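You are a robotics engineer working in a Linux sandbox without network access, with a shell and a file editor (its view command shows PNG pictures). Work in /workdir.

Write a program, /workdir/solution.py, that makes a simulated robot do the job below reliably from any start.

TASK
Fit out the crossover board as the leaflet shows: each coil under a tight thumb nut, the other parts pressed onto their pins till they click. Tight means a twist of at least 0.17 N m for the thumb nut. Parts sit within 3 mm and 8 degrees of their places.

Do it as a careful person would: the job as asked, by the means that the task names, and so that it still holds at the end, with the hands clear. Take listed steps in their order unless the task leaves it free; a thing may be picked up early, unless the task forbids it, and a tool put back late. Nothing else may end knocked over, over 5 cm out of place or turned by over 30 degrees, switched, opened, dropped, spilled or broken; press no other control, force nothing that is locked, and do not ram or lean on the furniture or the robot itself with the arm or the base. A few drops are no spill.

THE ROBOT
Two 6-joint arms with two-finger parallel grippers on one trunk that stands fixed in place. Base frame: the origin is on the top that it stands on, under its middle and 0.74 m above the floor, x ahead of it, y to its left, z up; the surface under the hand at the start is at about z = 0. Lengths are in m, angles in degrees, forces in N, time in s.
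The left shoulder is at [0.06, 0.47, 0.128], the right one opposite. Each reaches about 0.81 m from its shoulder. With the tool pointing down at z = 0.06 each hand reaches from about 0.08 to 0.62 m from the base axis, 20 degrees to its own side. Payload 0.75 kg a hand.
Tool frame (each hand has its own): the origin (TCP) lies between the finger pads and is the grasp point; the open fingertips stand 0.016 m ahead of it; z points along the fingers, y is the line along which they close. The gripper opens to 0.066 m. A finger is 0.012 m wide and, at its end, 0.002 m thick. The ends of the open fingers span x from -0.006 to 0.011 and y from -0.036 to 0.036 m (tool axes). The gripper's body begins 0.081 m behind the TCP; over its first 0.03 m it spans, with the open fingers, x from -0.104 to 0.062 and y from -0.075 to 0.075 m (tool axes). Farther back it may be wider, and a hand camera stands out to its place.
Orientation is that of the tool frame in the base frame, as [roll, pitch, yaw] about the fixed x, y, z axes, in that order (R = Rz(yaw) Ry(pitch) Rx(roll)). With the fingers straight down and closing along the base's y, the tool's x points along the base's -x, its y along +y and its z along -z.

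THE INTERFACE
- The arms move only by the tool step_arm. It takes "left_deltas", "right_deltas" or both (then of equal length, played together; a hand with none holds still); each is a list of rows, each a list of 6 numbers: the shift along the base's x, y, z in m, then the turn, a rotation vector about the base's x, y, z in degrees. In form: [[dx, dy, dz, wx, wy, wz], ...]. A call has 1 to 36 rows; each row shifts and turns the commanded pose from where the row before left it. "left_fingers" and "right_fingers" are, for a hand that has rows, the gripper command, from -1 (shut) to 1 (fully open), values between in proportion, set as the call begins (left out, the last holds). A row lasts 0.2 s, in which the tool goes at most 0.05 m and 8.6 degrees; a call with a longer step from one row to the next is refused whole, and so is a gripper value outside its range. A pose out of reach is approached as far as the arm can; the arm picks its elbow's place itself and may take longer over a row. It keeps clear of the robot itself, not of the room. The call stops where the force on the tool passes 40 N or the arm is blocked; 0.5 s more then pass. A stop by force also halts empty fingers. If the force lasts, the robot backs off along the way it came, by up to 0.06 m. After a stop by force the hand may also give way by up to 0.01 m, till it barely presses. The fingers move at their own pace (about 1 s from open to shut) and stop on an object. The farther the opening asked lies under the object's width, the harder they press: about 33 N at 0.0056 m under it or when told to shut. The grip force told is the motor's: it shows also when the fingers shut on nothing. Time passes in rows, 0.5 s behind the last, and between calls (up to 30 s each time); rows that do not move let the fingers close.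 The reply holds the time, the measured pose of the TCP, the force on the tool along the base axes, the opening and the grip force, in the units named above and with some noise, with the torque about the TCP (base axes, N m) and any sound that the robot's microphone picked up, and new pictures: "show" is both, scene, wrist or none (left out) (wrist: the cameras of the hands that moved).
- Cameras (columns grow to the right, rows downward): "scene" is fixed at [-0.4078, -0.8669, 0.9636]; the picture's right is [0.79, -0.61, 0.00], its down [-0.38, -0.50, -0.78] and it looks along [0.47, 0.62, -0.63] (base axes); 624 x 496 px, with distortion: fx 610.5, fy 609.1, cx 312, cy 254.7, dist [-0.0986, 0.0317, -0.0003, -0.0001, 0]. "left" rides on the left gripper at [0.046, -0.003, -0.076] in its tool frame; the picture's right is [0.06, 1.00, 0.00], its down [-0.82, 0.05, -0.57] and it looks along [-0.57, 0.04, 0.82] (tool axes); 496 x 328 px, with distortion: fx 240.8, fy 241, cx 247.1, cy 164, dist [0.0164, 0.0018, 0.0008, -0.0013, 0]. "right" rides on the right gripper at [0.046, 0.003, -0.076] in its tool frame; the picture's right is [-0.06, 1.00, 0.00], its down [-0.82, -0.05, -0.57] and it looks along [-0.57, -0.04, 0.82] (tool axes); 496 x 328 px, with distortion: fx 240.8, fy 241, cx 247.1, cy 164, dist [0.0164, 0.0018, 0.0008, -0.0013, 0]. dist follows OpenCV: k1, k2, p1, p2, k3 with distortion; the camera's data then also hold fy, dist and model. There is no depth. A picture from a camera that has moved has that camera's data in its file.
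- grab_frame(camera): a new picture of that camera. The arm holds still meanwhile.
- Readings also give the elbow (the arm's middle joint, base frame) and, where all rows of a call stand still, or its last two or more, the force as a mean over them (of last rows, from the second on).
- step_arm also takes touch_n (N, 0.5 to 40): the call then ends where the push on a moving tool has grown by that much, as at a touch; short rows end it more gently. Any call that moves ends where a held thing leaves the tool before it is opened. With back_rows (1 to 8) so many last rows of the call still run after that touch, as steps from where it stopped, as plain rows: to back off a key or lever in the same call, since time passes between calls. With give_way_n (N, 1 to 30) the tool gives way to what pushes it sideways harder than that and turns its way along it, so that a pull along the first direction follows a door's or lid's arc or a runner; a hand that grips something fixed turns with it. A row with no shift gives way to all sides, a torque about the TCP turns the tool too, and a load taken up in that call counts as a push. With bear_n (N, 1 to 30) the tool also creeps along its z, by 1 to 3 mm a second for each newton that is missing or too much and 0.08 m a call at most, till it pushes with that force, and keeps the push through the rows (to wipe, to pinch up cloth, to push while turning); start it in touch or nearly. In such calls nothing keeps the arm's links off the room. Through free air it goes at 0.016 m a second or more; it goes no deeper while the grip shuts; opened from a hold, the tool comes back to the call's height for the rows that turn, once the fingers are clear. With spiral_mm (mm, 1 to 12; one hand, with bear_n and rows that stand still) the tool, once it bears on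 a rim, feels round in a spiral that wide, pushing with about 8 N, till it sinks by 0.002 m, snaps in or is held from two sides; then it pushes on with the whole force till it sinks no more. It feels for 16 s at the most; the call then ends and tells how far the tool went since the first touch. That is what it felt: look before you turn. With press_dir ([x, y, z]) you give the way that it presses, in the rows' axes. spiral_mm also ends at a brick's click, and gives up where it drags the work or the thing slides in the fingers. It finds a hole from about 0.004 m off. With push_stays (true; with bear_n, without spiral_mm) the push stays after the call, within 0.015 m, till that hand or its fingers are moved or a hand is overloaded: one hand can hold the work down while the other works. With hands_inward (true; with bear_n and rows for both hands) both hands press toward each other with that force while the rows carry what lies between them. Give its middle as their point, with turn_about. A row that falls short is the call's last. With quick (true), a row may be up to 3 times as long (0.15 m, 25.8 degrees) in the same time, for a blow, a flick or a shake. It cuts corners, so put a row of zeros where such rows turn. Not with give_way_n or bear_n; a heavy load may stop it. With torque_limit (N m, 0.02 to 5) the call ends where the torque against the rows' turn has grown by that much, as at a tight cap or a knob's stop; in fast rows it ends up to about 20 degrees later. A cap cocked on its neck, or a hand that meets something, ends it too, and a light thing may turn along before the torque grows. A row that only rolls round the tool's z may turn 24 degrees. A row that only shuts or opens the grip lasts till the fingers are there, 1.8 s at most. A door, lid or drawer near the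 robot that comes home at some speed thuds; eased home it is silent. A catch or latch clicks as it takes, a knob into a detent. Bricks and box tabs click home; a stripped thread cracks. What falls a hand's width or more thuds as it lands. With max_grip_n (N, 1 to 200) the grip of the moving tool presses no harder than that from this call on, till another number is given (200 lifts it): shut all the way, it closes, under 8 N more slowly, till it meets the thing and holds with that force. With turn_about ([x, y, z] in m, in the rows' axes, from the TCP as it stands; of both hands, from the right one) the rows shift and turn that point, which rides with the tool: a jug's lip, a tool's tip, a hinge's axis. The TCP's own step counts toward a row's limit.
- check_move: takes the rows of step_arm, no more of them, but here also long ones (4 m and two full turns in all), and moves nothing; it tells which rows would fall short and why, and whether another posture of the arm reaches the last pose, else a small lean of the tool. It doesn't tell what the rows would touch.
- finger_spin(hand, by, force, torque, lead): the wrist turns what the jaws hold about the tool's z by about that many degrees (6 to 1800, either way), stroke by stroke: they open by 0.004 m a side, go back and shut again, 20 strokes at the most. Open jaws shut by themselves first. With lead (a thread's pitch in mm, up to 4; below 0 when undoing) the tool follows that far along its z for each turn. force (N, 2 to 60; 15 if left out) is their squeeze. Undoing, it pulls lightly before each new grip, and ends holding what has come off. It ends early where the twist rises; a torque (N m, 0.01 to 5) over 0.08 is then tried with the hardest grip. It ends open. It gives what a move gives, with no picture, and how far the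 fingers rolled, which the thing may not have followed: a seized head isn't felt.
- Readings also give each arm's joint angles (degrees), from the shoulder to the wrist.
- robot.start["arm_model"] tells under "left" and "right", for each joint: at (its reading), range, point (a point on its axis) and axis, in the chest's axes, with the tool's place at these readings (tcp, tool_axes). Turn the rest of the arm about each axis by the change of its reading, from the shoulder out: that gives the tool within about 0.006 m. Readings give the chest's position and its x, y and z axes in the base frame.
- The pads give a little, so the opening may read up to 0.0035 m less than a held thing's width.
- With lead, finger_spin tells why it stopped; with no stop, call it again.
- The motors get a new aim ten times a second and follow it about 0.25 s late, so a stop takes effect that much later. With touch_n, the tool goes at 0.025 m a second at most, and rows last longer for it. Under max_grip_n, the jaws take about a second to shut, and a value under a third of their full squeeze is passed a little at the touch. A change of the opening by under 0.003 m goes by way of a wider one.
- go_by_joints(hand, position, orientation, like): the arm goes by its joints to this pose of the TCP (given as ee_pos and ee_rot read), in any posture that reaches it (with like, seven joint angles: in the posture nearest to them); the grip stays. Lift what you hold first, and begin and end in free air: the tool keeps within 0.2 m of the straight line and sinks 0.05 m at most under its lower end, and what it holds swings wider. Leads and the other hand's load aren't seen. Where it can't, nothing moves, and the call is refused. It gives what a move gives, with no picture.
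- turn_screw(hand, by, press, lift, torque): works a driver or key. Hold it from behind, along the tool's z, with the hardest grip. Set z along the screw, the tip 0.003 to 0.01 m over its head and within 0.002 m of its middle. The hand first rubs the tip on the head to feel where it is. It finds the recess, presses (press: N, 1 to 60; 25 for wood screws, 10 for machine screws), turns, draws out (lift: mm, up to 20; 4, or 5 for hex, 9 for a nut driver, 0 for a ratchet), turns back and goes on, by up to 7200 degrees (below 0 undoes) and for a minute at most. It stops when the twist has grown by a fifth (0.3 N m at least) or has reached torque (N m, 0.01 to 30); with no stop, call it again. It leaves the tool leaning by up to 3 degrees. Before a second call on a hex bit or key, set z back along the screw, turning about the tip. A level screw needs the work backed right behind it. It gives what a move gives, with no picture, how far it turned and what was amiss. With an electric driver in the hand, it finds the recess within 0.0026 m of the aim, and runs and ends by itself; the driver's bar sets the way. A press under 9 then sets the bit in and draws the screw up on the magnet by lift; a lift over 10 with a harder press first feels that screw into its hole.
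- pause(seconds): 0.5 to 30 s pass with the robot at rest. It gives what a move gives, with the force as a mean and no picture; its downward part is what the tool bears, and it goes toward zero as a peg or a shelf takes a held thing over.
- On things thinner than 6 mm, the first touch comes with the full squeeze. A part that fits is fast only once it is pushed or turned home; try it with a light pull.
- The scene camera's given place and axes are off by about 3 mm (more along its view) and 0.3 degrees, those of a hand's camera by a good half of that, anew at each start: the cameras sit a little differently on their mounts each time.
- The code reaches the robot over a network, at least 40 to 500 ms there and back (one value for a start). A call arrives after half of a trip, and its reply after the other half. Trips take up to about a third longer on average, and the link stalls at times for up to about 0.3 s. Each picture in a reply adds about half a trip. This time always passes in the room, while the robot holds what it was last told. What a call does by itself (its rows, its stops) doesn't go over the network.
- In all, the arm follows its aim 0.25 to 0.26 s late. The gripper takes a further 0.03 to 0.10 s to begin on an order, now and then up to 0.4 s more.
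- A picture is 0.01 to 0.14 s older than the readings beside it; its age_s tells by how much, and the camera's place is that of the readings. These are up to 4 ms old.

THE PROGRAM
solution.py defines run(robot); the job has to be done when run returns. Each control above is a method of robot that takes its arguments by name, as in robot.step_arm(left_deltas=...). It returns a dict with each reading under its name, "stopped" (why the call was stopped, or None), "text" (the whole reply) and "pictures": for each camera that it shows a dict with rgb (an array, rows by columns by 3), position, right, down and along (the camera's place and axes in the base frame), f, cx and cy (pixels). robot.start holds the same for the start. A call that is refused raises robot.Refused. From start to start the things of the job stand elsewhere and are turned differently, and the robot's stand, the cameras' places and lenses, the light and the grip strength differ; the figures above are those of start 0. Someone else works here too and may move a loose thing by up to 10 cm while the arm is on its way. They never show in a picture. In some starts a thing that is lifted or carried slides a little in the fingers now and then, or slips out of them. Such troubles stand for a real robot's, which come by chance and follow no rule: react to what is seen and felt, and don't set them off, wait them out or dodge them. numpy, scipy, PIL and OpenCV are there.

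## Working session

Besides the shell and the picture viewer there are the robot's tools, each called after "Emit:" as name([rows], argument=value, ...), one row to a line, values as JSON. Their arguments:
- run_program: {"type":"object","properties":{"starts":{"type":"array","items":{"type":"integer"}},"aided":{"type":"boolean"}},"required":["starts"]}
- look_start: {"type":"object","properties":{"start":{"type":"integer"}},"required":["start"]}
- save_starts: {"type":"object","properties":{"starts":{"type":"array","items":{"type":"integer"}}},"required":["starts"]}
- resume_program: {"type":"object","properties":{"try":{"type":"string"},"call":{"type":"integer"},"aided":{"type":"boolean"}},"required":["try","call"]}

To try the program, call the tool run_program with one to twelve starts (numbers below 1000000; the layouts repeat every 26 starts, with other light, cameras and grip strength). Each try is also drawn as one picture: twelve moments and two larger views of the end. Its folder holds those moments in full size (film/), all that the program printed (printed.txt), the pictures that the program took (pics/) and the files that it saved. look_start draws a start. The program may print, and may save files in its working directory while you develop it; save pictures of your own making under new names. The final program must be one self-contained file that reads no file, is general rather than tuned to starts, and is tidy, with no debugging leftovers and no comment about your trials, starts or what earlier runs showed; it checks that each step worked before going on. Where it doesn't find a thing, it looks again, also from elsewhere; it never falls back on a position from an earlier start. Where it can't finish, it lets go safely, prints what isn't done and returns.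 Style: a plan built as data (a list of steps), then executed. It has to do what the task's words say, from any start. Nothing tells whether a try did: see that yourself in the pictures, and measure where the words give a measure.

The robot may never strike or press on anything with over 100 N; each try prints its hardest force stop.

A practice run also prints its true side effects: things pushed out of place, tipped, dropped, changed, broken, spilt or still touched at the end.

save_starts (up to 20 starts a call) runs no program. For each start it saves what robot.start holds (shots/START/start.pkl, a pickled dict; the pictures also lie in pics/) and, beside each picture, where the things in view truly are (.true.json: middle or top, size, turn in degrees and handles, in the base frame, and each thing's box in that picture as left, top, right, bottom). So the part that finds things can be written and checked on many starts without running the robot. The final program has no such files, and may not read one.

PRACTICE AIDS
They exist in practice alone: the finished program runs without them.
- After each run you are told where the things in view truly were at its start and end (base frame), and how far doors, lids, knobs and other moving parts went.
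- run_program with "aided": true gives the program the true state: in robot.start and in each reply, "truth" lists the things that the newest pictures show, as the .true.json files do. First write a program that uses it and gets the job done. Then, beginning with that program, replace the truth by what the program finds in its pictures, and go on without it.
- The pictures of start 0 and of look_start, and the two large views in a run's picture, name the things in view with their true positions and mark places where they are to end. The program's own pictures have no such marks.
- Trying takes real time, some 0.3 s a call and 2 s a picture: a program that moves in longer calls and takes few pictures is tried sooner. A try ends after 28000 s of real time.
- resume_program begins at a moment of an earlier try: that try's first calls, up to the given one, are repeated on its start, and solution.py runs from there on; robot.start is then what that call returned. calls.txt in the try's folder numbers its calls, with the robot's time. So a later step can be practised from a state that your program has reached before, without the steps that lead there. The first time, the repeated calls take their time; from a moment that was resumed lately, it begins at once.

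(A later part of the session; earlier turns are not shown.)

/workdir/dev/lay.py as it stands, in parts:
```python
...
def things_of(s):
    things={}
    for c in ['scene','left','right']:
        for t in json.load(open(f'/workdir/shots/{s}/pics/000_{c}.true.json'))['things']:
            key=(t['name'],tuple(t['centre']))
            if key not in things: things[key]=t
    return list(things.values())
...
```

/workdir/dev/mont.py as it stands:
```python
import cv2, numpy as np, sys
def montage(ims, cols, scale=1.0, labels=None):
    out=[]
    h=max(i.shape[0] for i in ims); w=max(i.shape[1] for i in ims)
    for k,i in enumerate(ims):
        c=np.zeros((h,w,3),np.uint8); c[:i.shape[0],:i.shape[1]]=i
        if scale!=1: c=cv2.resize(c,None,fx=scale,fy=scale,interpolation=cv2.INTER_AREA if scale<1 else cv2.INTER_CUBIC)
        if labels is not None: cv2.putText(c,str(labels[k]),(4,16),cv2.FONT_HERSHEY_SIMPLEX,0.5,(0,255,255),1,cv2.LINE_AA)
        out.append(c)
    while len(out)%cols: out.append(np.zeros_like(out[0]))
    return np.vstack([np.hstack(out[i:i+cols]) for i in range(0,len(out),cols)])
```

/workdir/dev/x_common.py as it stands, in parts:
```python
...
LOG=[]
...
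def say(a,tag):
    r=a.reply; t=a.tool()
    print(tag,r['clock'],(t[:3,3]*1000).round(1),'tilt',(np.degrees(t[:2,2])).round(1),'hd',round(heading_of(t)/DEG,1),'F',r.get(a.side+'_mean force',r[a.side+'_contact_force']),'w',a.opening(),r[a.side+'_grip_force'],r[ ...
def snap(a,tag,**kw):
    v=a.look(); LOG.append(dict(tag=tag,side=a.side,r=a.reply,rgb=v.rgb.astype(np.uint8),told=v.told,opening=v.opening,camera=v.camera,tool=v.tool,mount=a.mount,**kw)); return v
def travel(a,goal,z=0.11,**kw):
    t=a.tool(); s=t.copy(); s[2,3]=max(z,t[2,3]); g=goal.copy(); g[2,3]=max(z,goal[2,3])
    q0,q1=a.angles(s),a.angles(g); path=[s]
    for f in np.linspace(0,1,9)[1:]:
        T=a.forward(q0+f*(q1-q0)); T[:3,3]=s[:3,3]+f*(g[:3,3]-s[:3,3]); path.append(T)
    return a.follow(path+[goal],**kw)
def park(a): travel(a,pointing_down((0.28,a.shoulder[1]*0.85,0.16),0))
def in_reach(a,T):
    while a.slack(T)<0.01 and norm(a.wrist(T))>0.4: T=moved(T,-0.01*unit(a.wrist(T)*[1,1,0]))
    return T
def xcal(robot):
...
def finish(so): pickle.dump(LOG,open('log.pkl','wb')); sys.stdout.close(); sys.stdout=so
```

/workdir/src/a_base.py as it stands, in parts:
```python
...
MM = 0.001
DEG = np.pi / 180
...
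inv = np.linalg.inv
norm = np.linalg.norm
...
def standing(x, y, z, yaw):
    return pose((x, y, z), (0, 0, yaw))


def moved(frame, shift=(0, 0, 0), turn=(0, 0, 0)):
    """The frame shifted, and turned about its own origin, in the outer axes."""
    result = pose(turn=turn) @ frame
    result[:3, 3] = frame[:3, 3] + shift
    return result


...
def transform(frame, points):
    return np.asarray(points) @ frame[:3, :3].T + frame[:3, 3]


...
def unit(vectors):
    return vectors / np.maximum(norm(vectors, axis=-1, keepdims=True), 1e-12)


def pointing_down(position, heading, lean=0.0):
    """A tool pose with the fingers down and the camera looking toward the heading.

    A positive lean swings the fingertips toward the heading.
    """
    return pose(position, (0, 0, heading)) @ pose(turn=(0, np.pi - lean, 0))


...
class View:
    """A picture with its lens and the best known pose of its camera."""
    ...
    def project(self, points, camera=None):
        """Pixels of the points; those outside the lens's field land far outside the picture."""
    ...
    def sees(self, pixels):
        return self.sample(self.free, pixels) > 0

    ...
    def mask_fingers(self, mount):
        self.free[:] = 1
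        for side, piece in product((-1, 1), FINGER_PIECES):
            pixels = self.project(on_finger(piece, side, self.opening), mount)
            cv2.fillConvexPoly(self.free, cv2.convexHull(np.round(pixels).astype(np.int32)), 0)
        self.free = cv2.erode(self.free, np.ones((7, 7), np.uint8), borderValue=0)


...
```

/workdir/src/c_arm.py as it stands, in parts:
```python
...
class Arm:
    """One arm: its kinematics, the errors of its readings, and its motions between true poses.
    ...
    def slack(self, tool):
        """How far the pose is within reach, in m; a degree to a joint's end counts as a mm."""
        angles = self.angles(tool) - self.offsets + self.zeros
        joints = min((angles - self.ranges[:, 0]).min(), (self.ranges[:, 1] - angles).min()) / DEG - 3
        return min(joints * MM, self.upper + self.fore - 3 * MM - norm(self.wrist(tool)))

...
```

```bash
cd /workdir && cat > /tmp/m1.py <<'E'
import sys,pickle,cv2,numpy as np
sys.path.insert(0,'dev')
from mont import montage
L=pickle.load(open('runs/009_start2/log.pkl','rb'))
print([ (i,e['tag']) for i,e in enumerate(L)])
sel=[e for e in L if e['tag'].split()[0] in ('pre','lift','hover')][:12]
cv2.imwrite('v/a.png',montage([e['rgb'][...,::-1] for e in sel],3,1.0,[e['tag'] for e in sel]))
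E
python3 /tmp/m1.py; cat runs/009_start2/out.txt | cut -c1-260 | head -90
```

```text
[(0, 'cal'), (1, 'cal'), (2, 'cal'), (3, 'cal'), (4, 'cal'), (5, 'cal'), (6, 'cal'), (7, 'cal'), (8, 'board'), (9, 'pre black capacitor'), (10, 'at black capacitor'), (11, 'shut black capacitor'), (12, 'lift black capacitor'), (13, 'under black capacitor'), (14, 'hover black capacitor'), (15, 'pressed black capacitor'), (16, 'left black capacitor'), (17, 'pre yellow capacitor'), (18, 'at yellow capacitor'), (19, 'shut yellow capacitor'), (20, 'lift yellow capacitor'), (21, 'under yellow capacitor'), (22, 'hover yellow capacitor'), (23, 'pressed yellow capacitor'), (24, 'left yellow capacitor'), (25, 'pre cement resistor'), (26, 'at cement resistor'), (27, 'shut cement resistor'), (28, 'lift cement resistor'), (29, 'hover cement resistor'), (30, 'pressed cement resistor'), (31, 'left cement resistor'), (32, 'pre medium coil'), (33, 'at medium coil'), (34, 'shut medium coil'), (35, 'lift medium coil'), (36, 'hover medium coil'), (37, 'pressed medium coil'), (38, 'left medium coil'), (39, 'pre thumb nut'), (40, 'at thumb nut'), (41, 'shut thumb nut'), (42, 'lift thumb nut'), (43, 'under nut'), (44, 'hover thumb nut'), (45, 'pressed thumb nut'), (46, 'spun'), (47, 'spun'), (48, 'spun'), (49, 'left nut')]
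left cal 390 [1.16 0.56 0.32 2.48 5.48 0.73]
left cal 548 [0.53 0.27 0.39 1.63 2.68 0.72]
left cal 321 [0.67 0.44 0.38 2.82 3.83 1.06]
left cal 351 [0.45 0.37 0.24 2.11 2.82 0.99]
right cal 372 [0.97 0.43 0.29 1.89 4.72 0.7 ]
right cal 547 [0.6  0.25 0.38 1.4  2.88 0.79]
right cal 332 [0.69 0.39 0.44 2.64 3.82 1.17]
right cal 275 [0.5  0.44 0.27 2.49 3.13 1.2 ]
board [0.32 0.   0.02] -89.93707618833498 0.323742002655512 [array([ 0.73, -0.03,  0.04, -1.05,  0.76,  2.88]), array([-0.64, -0.32,  0.19,  2.15, -0.39, -1.45])] [array([ 0.54,  1.27, -1.68]), array([ 0.99,  1.96, -1.77])]
at 64.2 [ 421.7 -248.5   34.4] tilt [-0.1  0.1] hd 55.0 F [1.9, 1.2, 4.0] w 0.0469 0.2  
shut 66.3 [ 421.5 -248.6   33.9] tilt [-0.2 -0. ] hd 55.1 F [2.15, 1.62, 4.51] w 0.0186 25.9  
lift 68.7 [ 417.9 -250.7   80.7] tilt [-1.7 -0.9] hd 55.2 F [-0.1, -0.1, -5.9] w 0.0186 26.3  
hover 103.6 [301.3  65.4  69.7] tilt [0.1 0.2] hd 89.6 F [6.5, 14.4, -2.0] w 0.0186 26.0  ['heard: pop']
pressed 111.9 [300.5  63.5  56. ] tilt [0.7 3.8] hd 89.7 F [4.64, 11.18, 9.25] w 0.0186 26.0 stopped in row 4 (right hand): it sank and bears again, or is held from two sides; the commanded pose is now the measured one ['the right tool went since the first tou
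   bottom over board -0.0010162601836507593
open 114.1 [300.7  63.4  56. ] tilt [0.8 3.7] hd 89.6 F [3.07, 6.08, 0.95] w 0.0334 0.2  
at 125.8 [ 345.9 -278.3   30. ] tilt [-0.2 -0. ] hd 118.9 F [0.8, 1.2, 4.3] w 0.0425 0.0  
shut 127.8 [ 345.1 -278.4   29.1] tilt [-0.2 -0. ] hd 118.8 F [2.03, 1.34, 4.95] w 0.0168 26.3  
lift 130.2 [ 340.1 -280.9   79.9] tilt [-1.4 -0.9] hd 119.1 F [0.0, -1.1, -7.0] w 0.0168 26.1  
hover 161.4 [300.3   9.3  61.4] tilt [0.  0.2] hd 89.8 F [2.3, 1.9, 4.5] w 0.0168 25.6  
pressed 168.4 [300.5   6.9  51.7] tilt [0.5 0.7] hd 89.7 F [1.67, 3.7, 11.01] w 0.0168 26.5 stopped in row 4 (right hand): it sank and bears again, or is held from two sides; the commanded pose is now the measured one ['the right tool went since the first touc
   bottom over board 0.0006596961311681922
open 170.2 [300.7   7.2  51.6] tilt [0.7 0.8] hd 89.8 F [2.28, 4.39, 1.24] w 0.0301 0.0  
at 181.8 [ 495.5 -101.4   32.7] tilt [0.1 0. ] hd 30.8 F [12.3, 10.2, 1.7] w 0.0377 0.0  
shut 183.8 [ 495.5 -101.2   30.4] tilt [0.1 0.2] hd 30.7 F [13.87, 11.89, 0.6] w 0.0118 26.1  
lift 186.2 [ 495.9 -100.6   87.2] tilt [-0.2 -0.1] hd 31.1 F [-7.2, -6.3, -5.1] w 0.0118 25.4  
hover 195.8 [361.8 -76.1  63.9] tilt [-0.2 -0.4] hd 89.8 F [-6.8, -9.6, -1.8] w 0.0118 26.3  
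pressed 205.9 [362.6 -78.7  51.9] tilt [0.3 1.2] hd 90.4 F [0.86, 1.85, 10.65] w 0.0118 25.8 stopped in row 4 (right hand): it sank and bears again, or is held from two sides; the commanded pose is now the measured one ['the right tool went since the first tou
   bottom over board -0.0031334785233251353
open 209.1 [362.3 -78.5  51.9] tilt [0.2 1.3] hd 90.4 F [1.62, 2.31, 0.43] w 0.025 0.1  
at 226.6 [431. 284.  21.] tilt [ 0.1 -0.1] hd -30.1 F [-1.3, 0.7, 2.0] w 0.066 0.1  
shut 229.2 [430.8 284.3  20.3] tilt [-0.  -0.1] hd -30.1 F [-2.16, 0.46, 1.86] w 0.0385 25.4  
lift 231.6 [428.3 285.7  66.9] tilt [-1.8  0.8] hd -30.1 F [1.1, -1.0, -7.6] w 0.0385 25.6  
hover 240.8 [363.4  30.3  88.1] tilt [-0.   0.3] hd -59.6 F [-7.6, 10.7, -3.6] w 0.0385 25.6  
pressed 262.1 [364.5  29.4  41.4] tilt [ 1.4 -1.2] hd -58.3 F [-0.37, 0.37, 8.63] w 0.0381 24.6  ['the left tool went since the first touch: [-0.0005, 0.0013, -0.0018]']
   bottom over board -0.002561366028640169
open 264.8 [364.2  29.9  41.5] tilt [ 1.3 -1.1] hd -58.4 F [-4.37, 7.0, -1.66] w 0.0525 0.1  
at 274.3 [361.7 229.7  21.4] tilt [-0.  0.] hd -30.0 F [1.3, -1.0, 3.9] w 0.0502 0.1  
shut 276.3 [361.7 229.6  21.2] tilt [-0.2 -0.2] hd -29.9 F [0.3, -0.54, 5.05] w 0.0241 25.8  
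lift 278.8 [359.2 232.2  67.5] tilt [-1.5  0.9] hd -30.0 F [0.3, -1.0, -7.0] w 0.0241 26.1  
hover 309.8 [363.6  31.7  86.4] tilt [0.2 0.1] hd -60.0 F [0.8, -0.5, 3.9] w 0.0241 26.0  
pressed 326.6 [364.8  29.   68.8] tilt [ 1.  -1.2] hd -60.2 F [-1.02, 0.63, 8.74] w 0.0241 25.8 stopped in row 4 (left hand): it sank and bears again, or is held from two sides; the commanded pose is now the measured one ['the left tool went since the first to
   bottom over board 0.026771024642994475
spun 356.6 [359.2  37.1  64. ] tilt [ 0.8 -0.1] hd 126.6 F [0.6, -2.1, 0.5] w 0.0241 15.6 the arm has no room for the strokes ['fingers rolled: 153.0', 'strokes: 5', 'stopped: the arm has no room for the strokes']
spun 401.5 [366.4  25.8  54.9] tilt [ 1.3 -0.1] hd 126.4 F [3.1, -3.6, -0.4] w 0.0363 14.8 the arm has no room for the strokes ['fingers rolled: 124.0', 'strokes: 5', 'stopped: the arm has no room for the strokes']
spun 429.1 [366.7  25.5  55.7] tilt [2.3 0.2] hd 125.9 F [4.9, -5.1, 2.2] w 0.0356 14.1 the arm has no room for the strokes ['fingers rolled: 15.0', 'strokes: 3', 'stopped: the arm has no room for the strokes']
```

View /workdir/v/a.png

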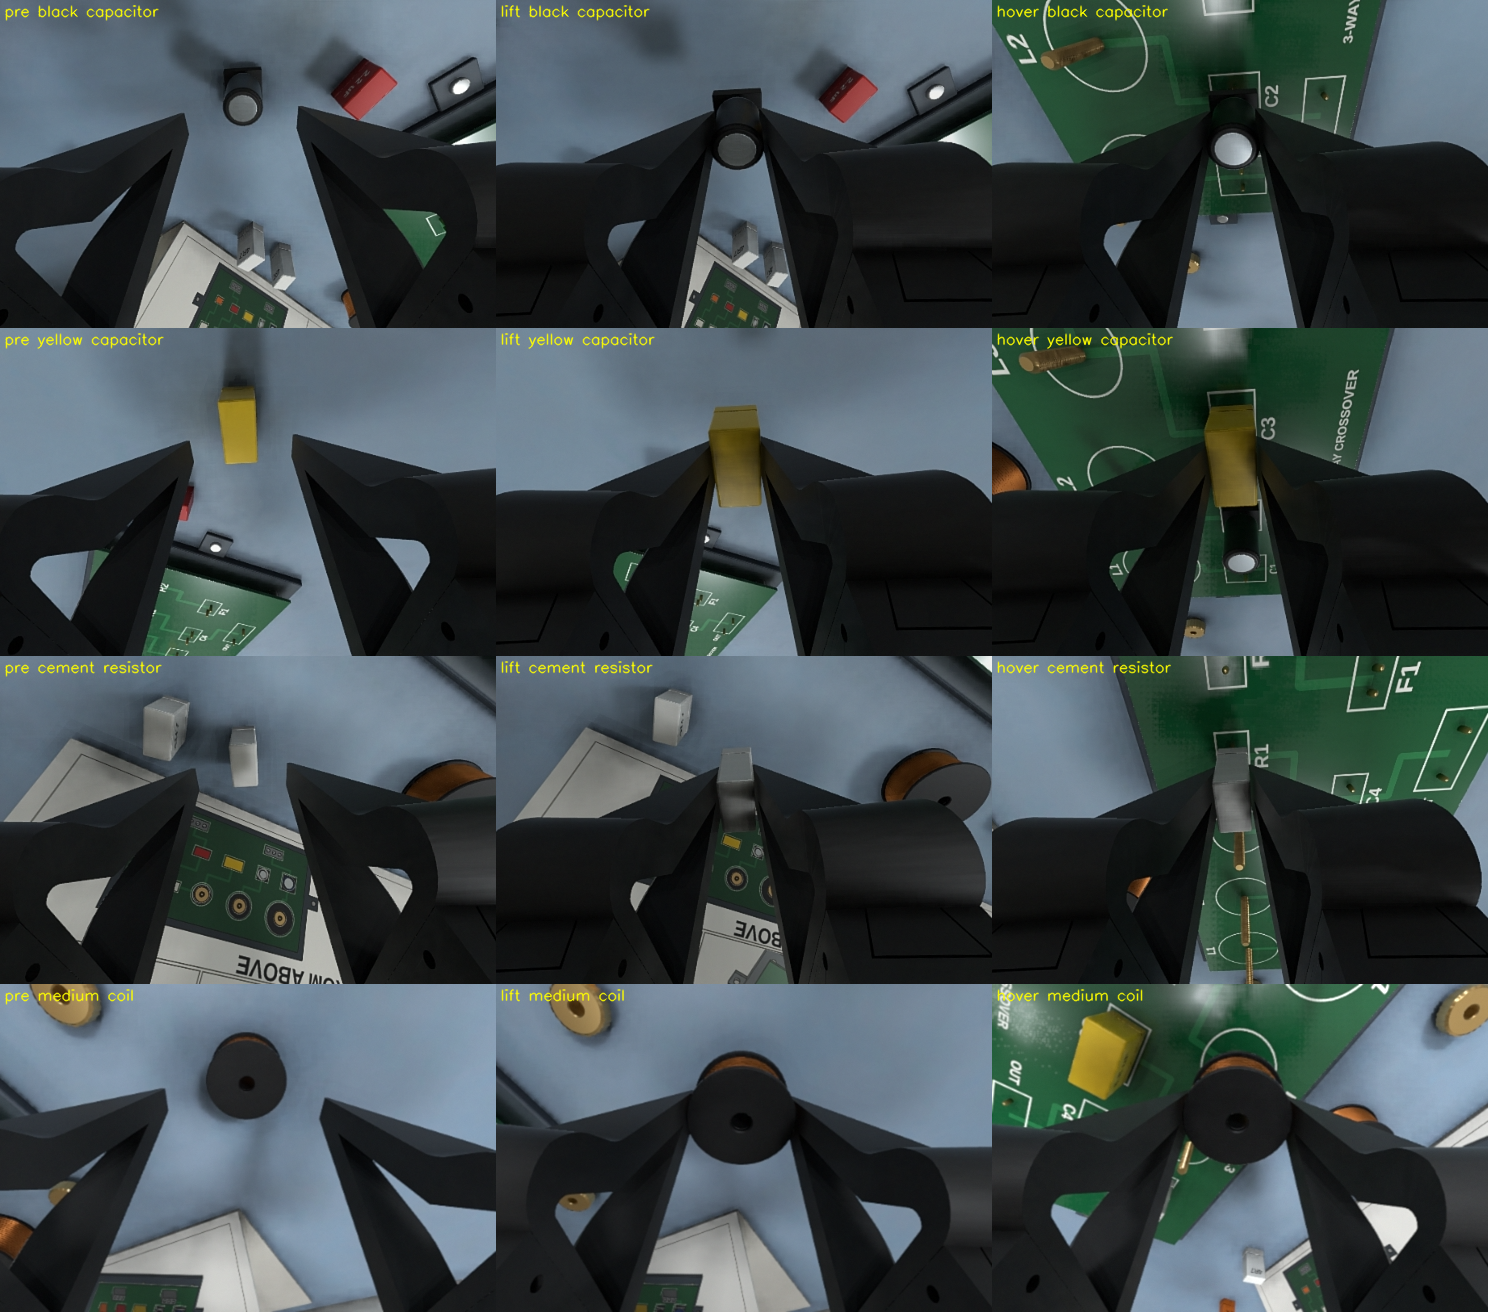

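View /workdir/v/a.png

```text
The `view_range` parameter is not allowed when `path` points to an image file.
```

```bash
cd /workdir && python3 dev/lay.py >/dev/null && cp v/a.png v/lay.png; python3 - <<'E'
import pickle,numpy as np
s=pickle.load(open('/workdir/shots/2/start.pkl','rb'))
print(s.keys()); print(s['arm_model']['left']['range']); print(s['text'][:1500])
E
```

```text
dict_keys(['stopped', 'text', 'clock', 'left_ee_pos', 'left_ee_rot', 'left_contact_force', 'left_wrist_torque', 'left_grip_width', 'left_grip_force', 'left_joint angles', 'left_elbow', 'right_ee_pos', 'right_ee_rot', 'right_contact_force', 'right_wrist_torque', 'right_grip_width', 'right_grip_force', 'right_joint angles', 'right_elbow', 'chest position', 'chest axes', 'pictures', 'arm_model'])
[[-175.0, 175.0], [-104.0, 70.0], [0.0, 0.0], [2.0, 178.0], [-175.0, 175.0], [-105.0, 126.0], [-175.0, 175.0]]
clock: 0.0
left_ee_pos: [0.3339, 0.1135, 0.2572]
left_ee_rot: [179.3, -0.6, 179.7]
left_contact_force: [0.2, -0.4, -0.8]
left_wrist_torque: [0.02, 0.03, -0.01]
left_grip_width: 0.066
left_grip_force: 0.1
left_joint angles: [52.4, 20.4, 0.0, 56.4, 0.1, 104.1, 52.1]
left_elbow: [0.1597, 0.3443, 0.3887]
right_ee_pos: [0.3229, -0.1419, 0.2358]
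right_ee_rot: [-179.2, -0.6, -179.7]
right_contact_force: [0.4, -0.8, 0.2]
right_wrist_torque: [0.07, -0.04, -0.02]
right_grip_width: 0.0659
right_grip_force: 0.0
right_joint angles: [51.3, 13.0, 0.0, 71.6, 0.0, 96.4, 51.0]
right_elbow: [0.1371, -0.3706, 0.4058]
chest position: [0.0, 0.0001, 0.1279]
chest axes: [[1.0, -0.0002, 0.0], [0.0002, 1.0, 0.0], [0.0, 0.0, 1.0]]
```

View /workdir/v/lay.png

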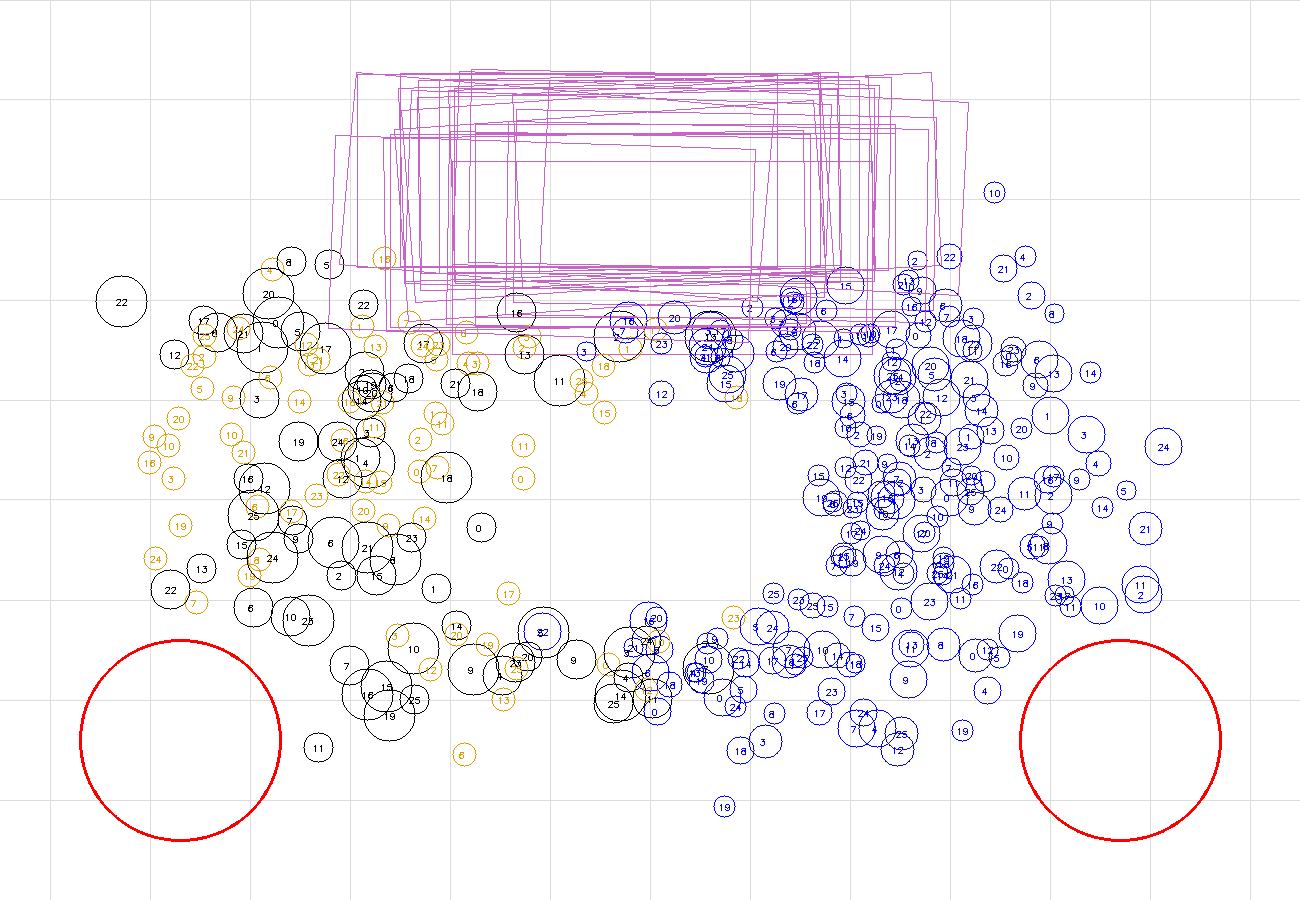

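```bash
cd /workdir && ls runs/009_start2/film | head -20 && cat > /tmp/m1.py <<'E'
import sys,pickle,cv2,numpy as np,glob
sys.path.insert(0,'dev')
from mont import montage
L=pickle.load(open('runs/009_start2/log.pkl','rb'))
sel=[e for e in L if e['tag'].split()[0] in ('under',)]
ims=[cv2.resize(np.clip((e['rgb'][...,::-1]/255.)**0.6*255,0,255).astype(np.uint8),None,fx=1.3,fy=1.3) for e in sel]
f=sorted(glob.glob('runs/009_start2/film/*'))
for k in (2,5,8): 
    im=cv2.imread(f[k]); print(im.shape); ims.append(np.clip((im/255.)**0.6*255,0,255).astype(np.uint8))
cv2.imwrite('v/a.png',montage(ims,3,0.8))
E
python3 /tmp/m1.py
```

```text
00_0s.png
01_22s.png
02_50s.png
03_76s.png
04_98s.png
05_122s.png
06_154s.png
07_182s.png
08_220s.png
09_294s.png
10_357s.png
11_432s.png
(400, 640, 3)
(400, 640, 3)
(400, 640, 3)
```

View /workdir/v/a.png

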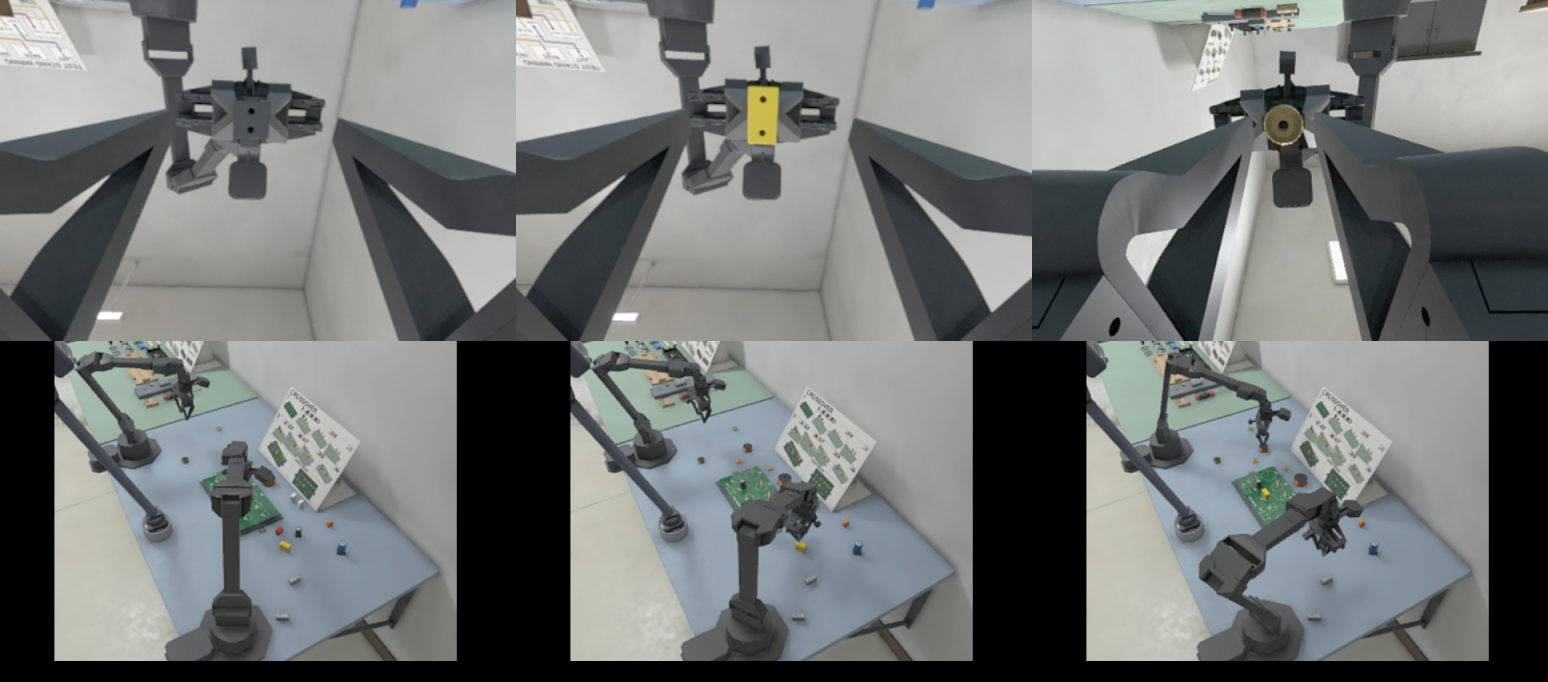

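```bash
cd /workdir && cat > dev/cover.py <<'E'
import pickle,sys
exec(open('src/a_base.py').read()+open('src/b_board.py').read()+open('src/c_arm.py').read())
class R: start=pickle.load(open('shots/2/start.pkl','rb'))
arms=[Arm(R,h) for h in ('left','right')]
xs,ys=np.meshgrid(np.arange(0.74,-0.07,-0.005),np.arange(0.62,-0.62,-0.005),indexing='ij')
P=np.stack([xs,ys,0*xs+0.01],-1); N=np.zeros(xs.shape)
RINGS=eval(sys.argv[1])
for a,s in zip(arms,(1,-1)):
  for r,z,lean,azs in RINGS:
    for az in azs:
        h=-az*DEG*s
        T=pointing_down((a.shoulder[0]+r*np.cos(h),a.shoulder[1]+r*np.sin(h),z),h,lean*DEG)
        if s==1: print(r,az,T[:3,3].round(2),round(a.slack(T),3))
        v=View(R.start['pictures'][a.side]); v.opening=0.066; v.camera=T@a.mount; v.mask_fingers(a.mount)
        ok=np.ones(xs.shape,bool)
        for d in ((0.015,0,0),(-0.015,0,0),(0,0.015,0),(0,-0.015,0),(0,0,0.025)): ok&=v.sees(v.project(P+d))
        ok&=norm(P-v.camera[:3,3],axis=-1)<0.45
        N+=ok
im=cv2.applyColorMap((np.clip(N,0,5)*50).astype(np.uint8),cv2.COLORMAP_JET); im=cv2.resize(im,None,fx=4,fy=4,interpolation=cv2.INTER_NEAREST)
sys.path.insert(0,'dev'); from lay import things_of
c=[]
for s in range(26):
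    for t in things_of(s):
        if t['name']=='leaflet': continue
        x,y,_=t['centre']; i,j=int((0.74-x)/0.005),int((0.62-y)/0.005)
        if 0<=i<N.shape[0] and 0<=j<N.shape[1]: c.append(N[i,j]); cv2.circle(im,(j*4,i*4),3,(255,255,255),1)
print(np.bincount(np.array(c,int)))
cv2.imwrite('v/a.png',im)
E
python3 dev/cover.py "[(0.22,0.22,-18,(-10,15,40,65,90,110)),(0.42,0.22,-12,(-10,10,30,50,70))]"
```

```text
0.22 -10 [0.28 0.51 0.22] 0.019
0.22 15 [0.27 0.41 0.22] 0.019
0.22 40 [0.23 0.33 0.22] 0.019
0.22 65 [0.15 0.27 0.22] 0.019
0.22 90 [0.06 0.25 0.22] 0.019
0.22 110 [-0.02  0.26  0.22] 0.019
0.42 -10 [0.47 0.54 0.22] 0.016
0.42 10 [0.47 0.4  0.22] 0.016
0.42 30 [0.42 0.26 0.22] 0.016
0.42 50 [0.33 0.15 0.22] 0.016
0.42 70 [0.2  0.08 0.22] 0.016
[  0  12  95 104  97  51  15   2   5]
```

View /workdir/v/a.png

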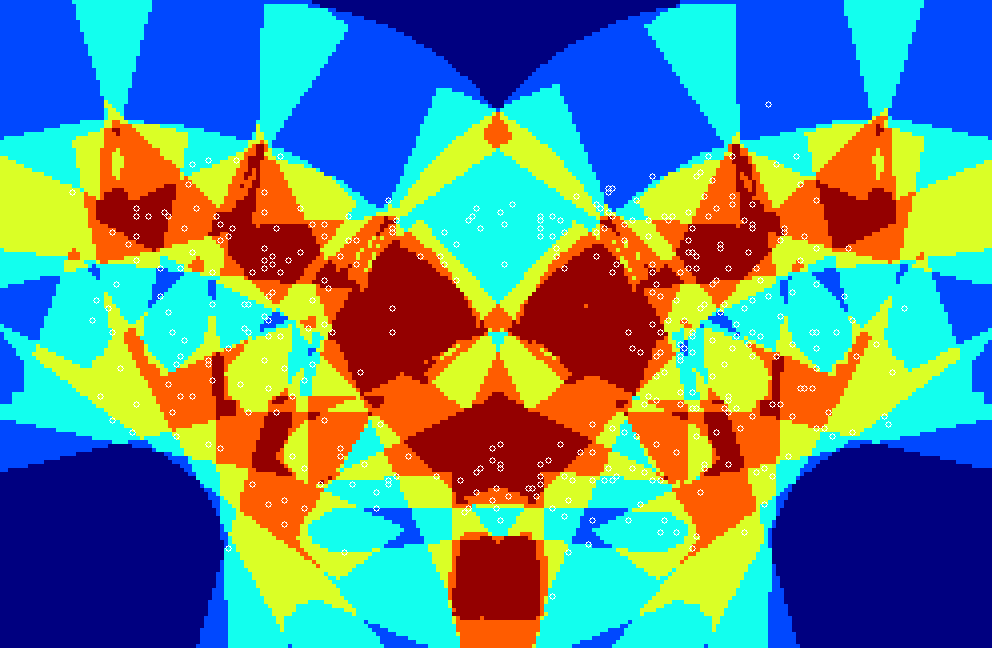

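```bash
cd /workdir && cat src/a_base.py src/b_board.py src/c_arm.py dev/x_common.py - > solution.py <<'E'

BODY=np.array([(-104,20,-81),(-104,-20,-81),(-30,78,-81),(-30,-78,-81),(30,78,-81),(30,-78,-81),(85,30,-70),(85,-30,-70),(-67,50,-81),(-67,-50,-81),(0,78,-81),(0,-78,-81),(58,54,-81),(58,-54,-81),(-104,0,-81),(85,0,-70)])*MM
BODY=np.vstack([BODY,BODY-(0,0,0.04),BODY-(0,0,0.08),[(0,0.04,0.017),(0,-0.04,0.017),(0,0.07,-0.04),(0,-0.07,-0.04)]])
def clear(T,leaf):
    p=transform(T,BODY)
    a,b=np.array([0,0,0.09]),np.array([-0.157,0,0.574]); f=np.clip((p-a)@(b-a)/((b-a)@(b-a)),-0.2,1)
    d=norm(p-a-f[:,None]*(b-a),axis=1).min()-0.025
    if norm(T[:2,3])<0.09: d=0
    q=transform(inv(standing(*leaf['centre'][:2],0,leaf['yaw']*DEG)),p)
    dl=np.maximum(abs(q[:,0])-0.21,(q[:,2]*0.135/0.265-0.0965-q[:,1])*0.89).min()
    return min(d,dl)
def run(robot):
    so=sys.stdout; sys.stdout=open('out.txt','w')
    truth={}
    def note(ts):
        for t in ts: truth[(t['name'],tuple(np.round(t['centre'],2)))]=t
    note(robot.start['truth'])
    g=robot.grab_frame
    def grab(camera):
        r=g(camera=camera); note(r.get('truth',[])); grab.last=r.get('truth',[]); return r
    class P:
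        start=robot.start; step_arm=staticmethod(robot.step_arm); grab_frame=staticmethod(grab)
    try:
        arms,B=xcal(P)
        LOG.append(dict(tag='board',B=B,offsets=[a.offsets for a in arms]))
        for a,o,s in ((arms[1],arms[0],-1),(arms[0],arms[1],1)):
            for r,z,lean,azs in [(0.42,0.22,-12,(70,50,30,10,-10)),(0.22,0.22,-18,(-10,15,40,65,90,110))]:
                for az in azs:
                    h=-az*DEG*s
                    travel(a,pointing_down((a.shoulder[0]+r*np.cos(h),a.shoulder[1]+r*np.sin(h),z),h,lean*DEG))
                    snap(a,'survey'); LOG[-1]['truth']=grab.last
                    if a.reply['stopped']: say(a,'survey')
            park(a)
        p=grab('scene')['pictures']['scene']; LOG.append(dict(tag='scene',pic=p))
        things=list(truth.values()); leaf=[t for t in things if t['name']=='leaflet'][0]
        LOG.append(dict(tag='truth',things=things))
        for a,s in ((arms[0],1),(arms[1],-1)):
            mine=[t for t in things if t['name']!='leaflet' and t['centre'][1]*s>0 and abs(t['centre'][1])<0.6 and t['size'][0]<0.06]
            for t in sorted(mine,key=lambda t:np.arctan2(s*(t['centre'][1]-a.shoulder[1]),t['centre'][0]-a.shoulder[0])):
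                d=np.array(t['centre'])-a.shoulder; h=np.arctan2(d[1],d[0])
                T=in_reach(a,pointing_down((*t['centre'][:2],0.09),h+np.random.uniform(-0.7,0.7)))
                for _ in range(12):
                    if clear(T,leaf)>0.02: break
                    T=moved(T,-0.01*unit(d*[1,1,0]))
                if norm((T[:3,3]-a.shoulder)[:2])<0.19: continue
                travel(a,T,z=0.13); snap(a,'close',t=t); LOG[-1]['truth']=grab.last
                if a.reply['stopped']: say(a,'close')
            park(a)
        say(a,'end')
    finally:
        finish(so)
E
```

```text
(no output)
```

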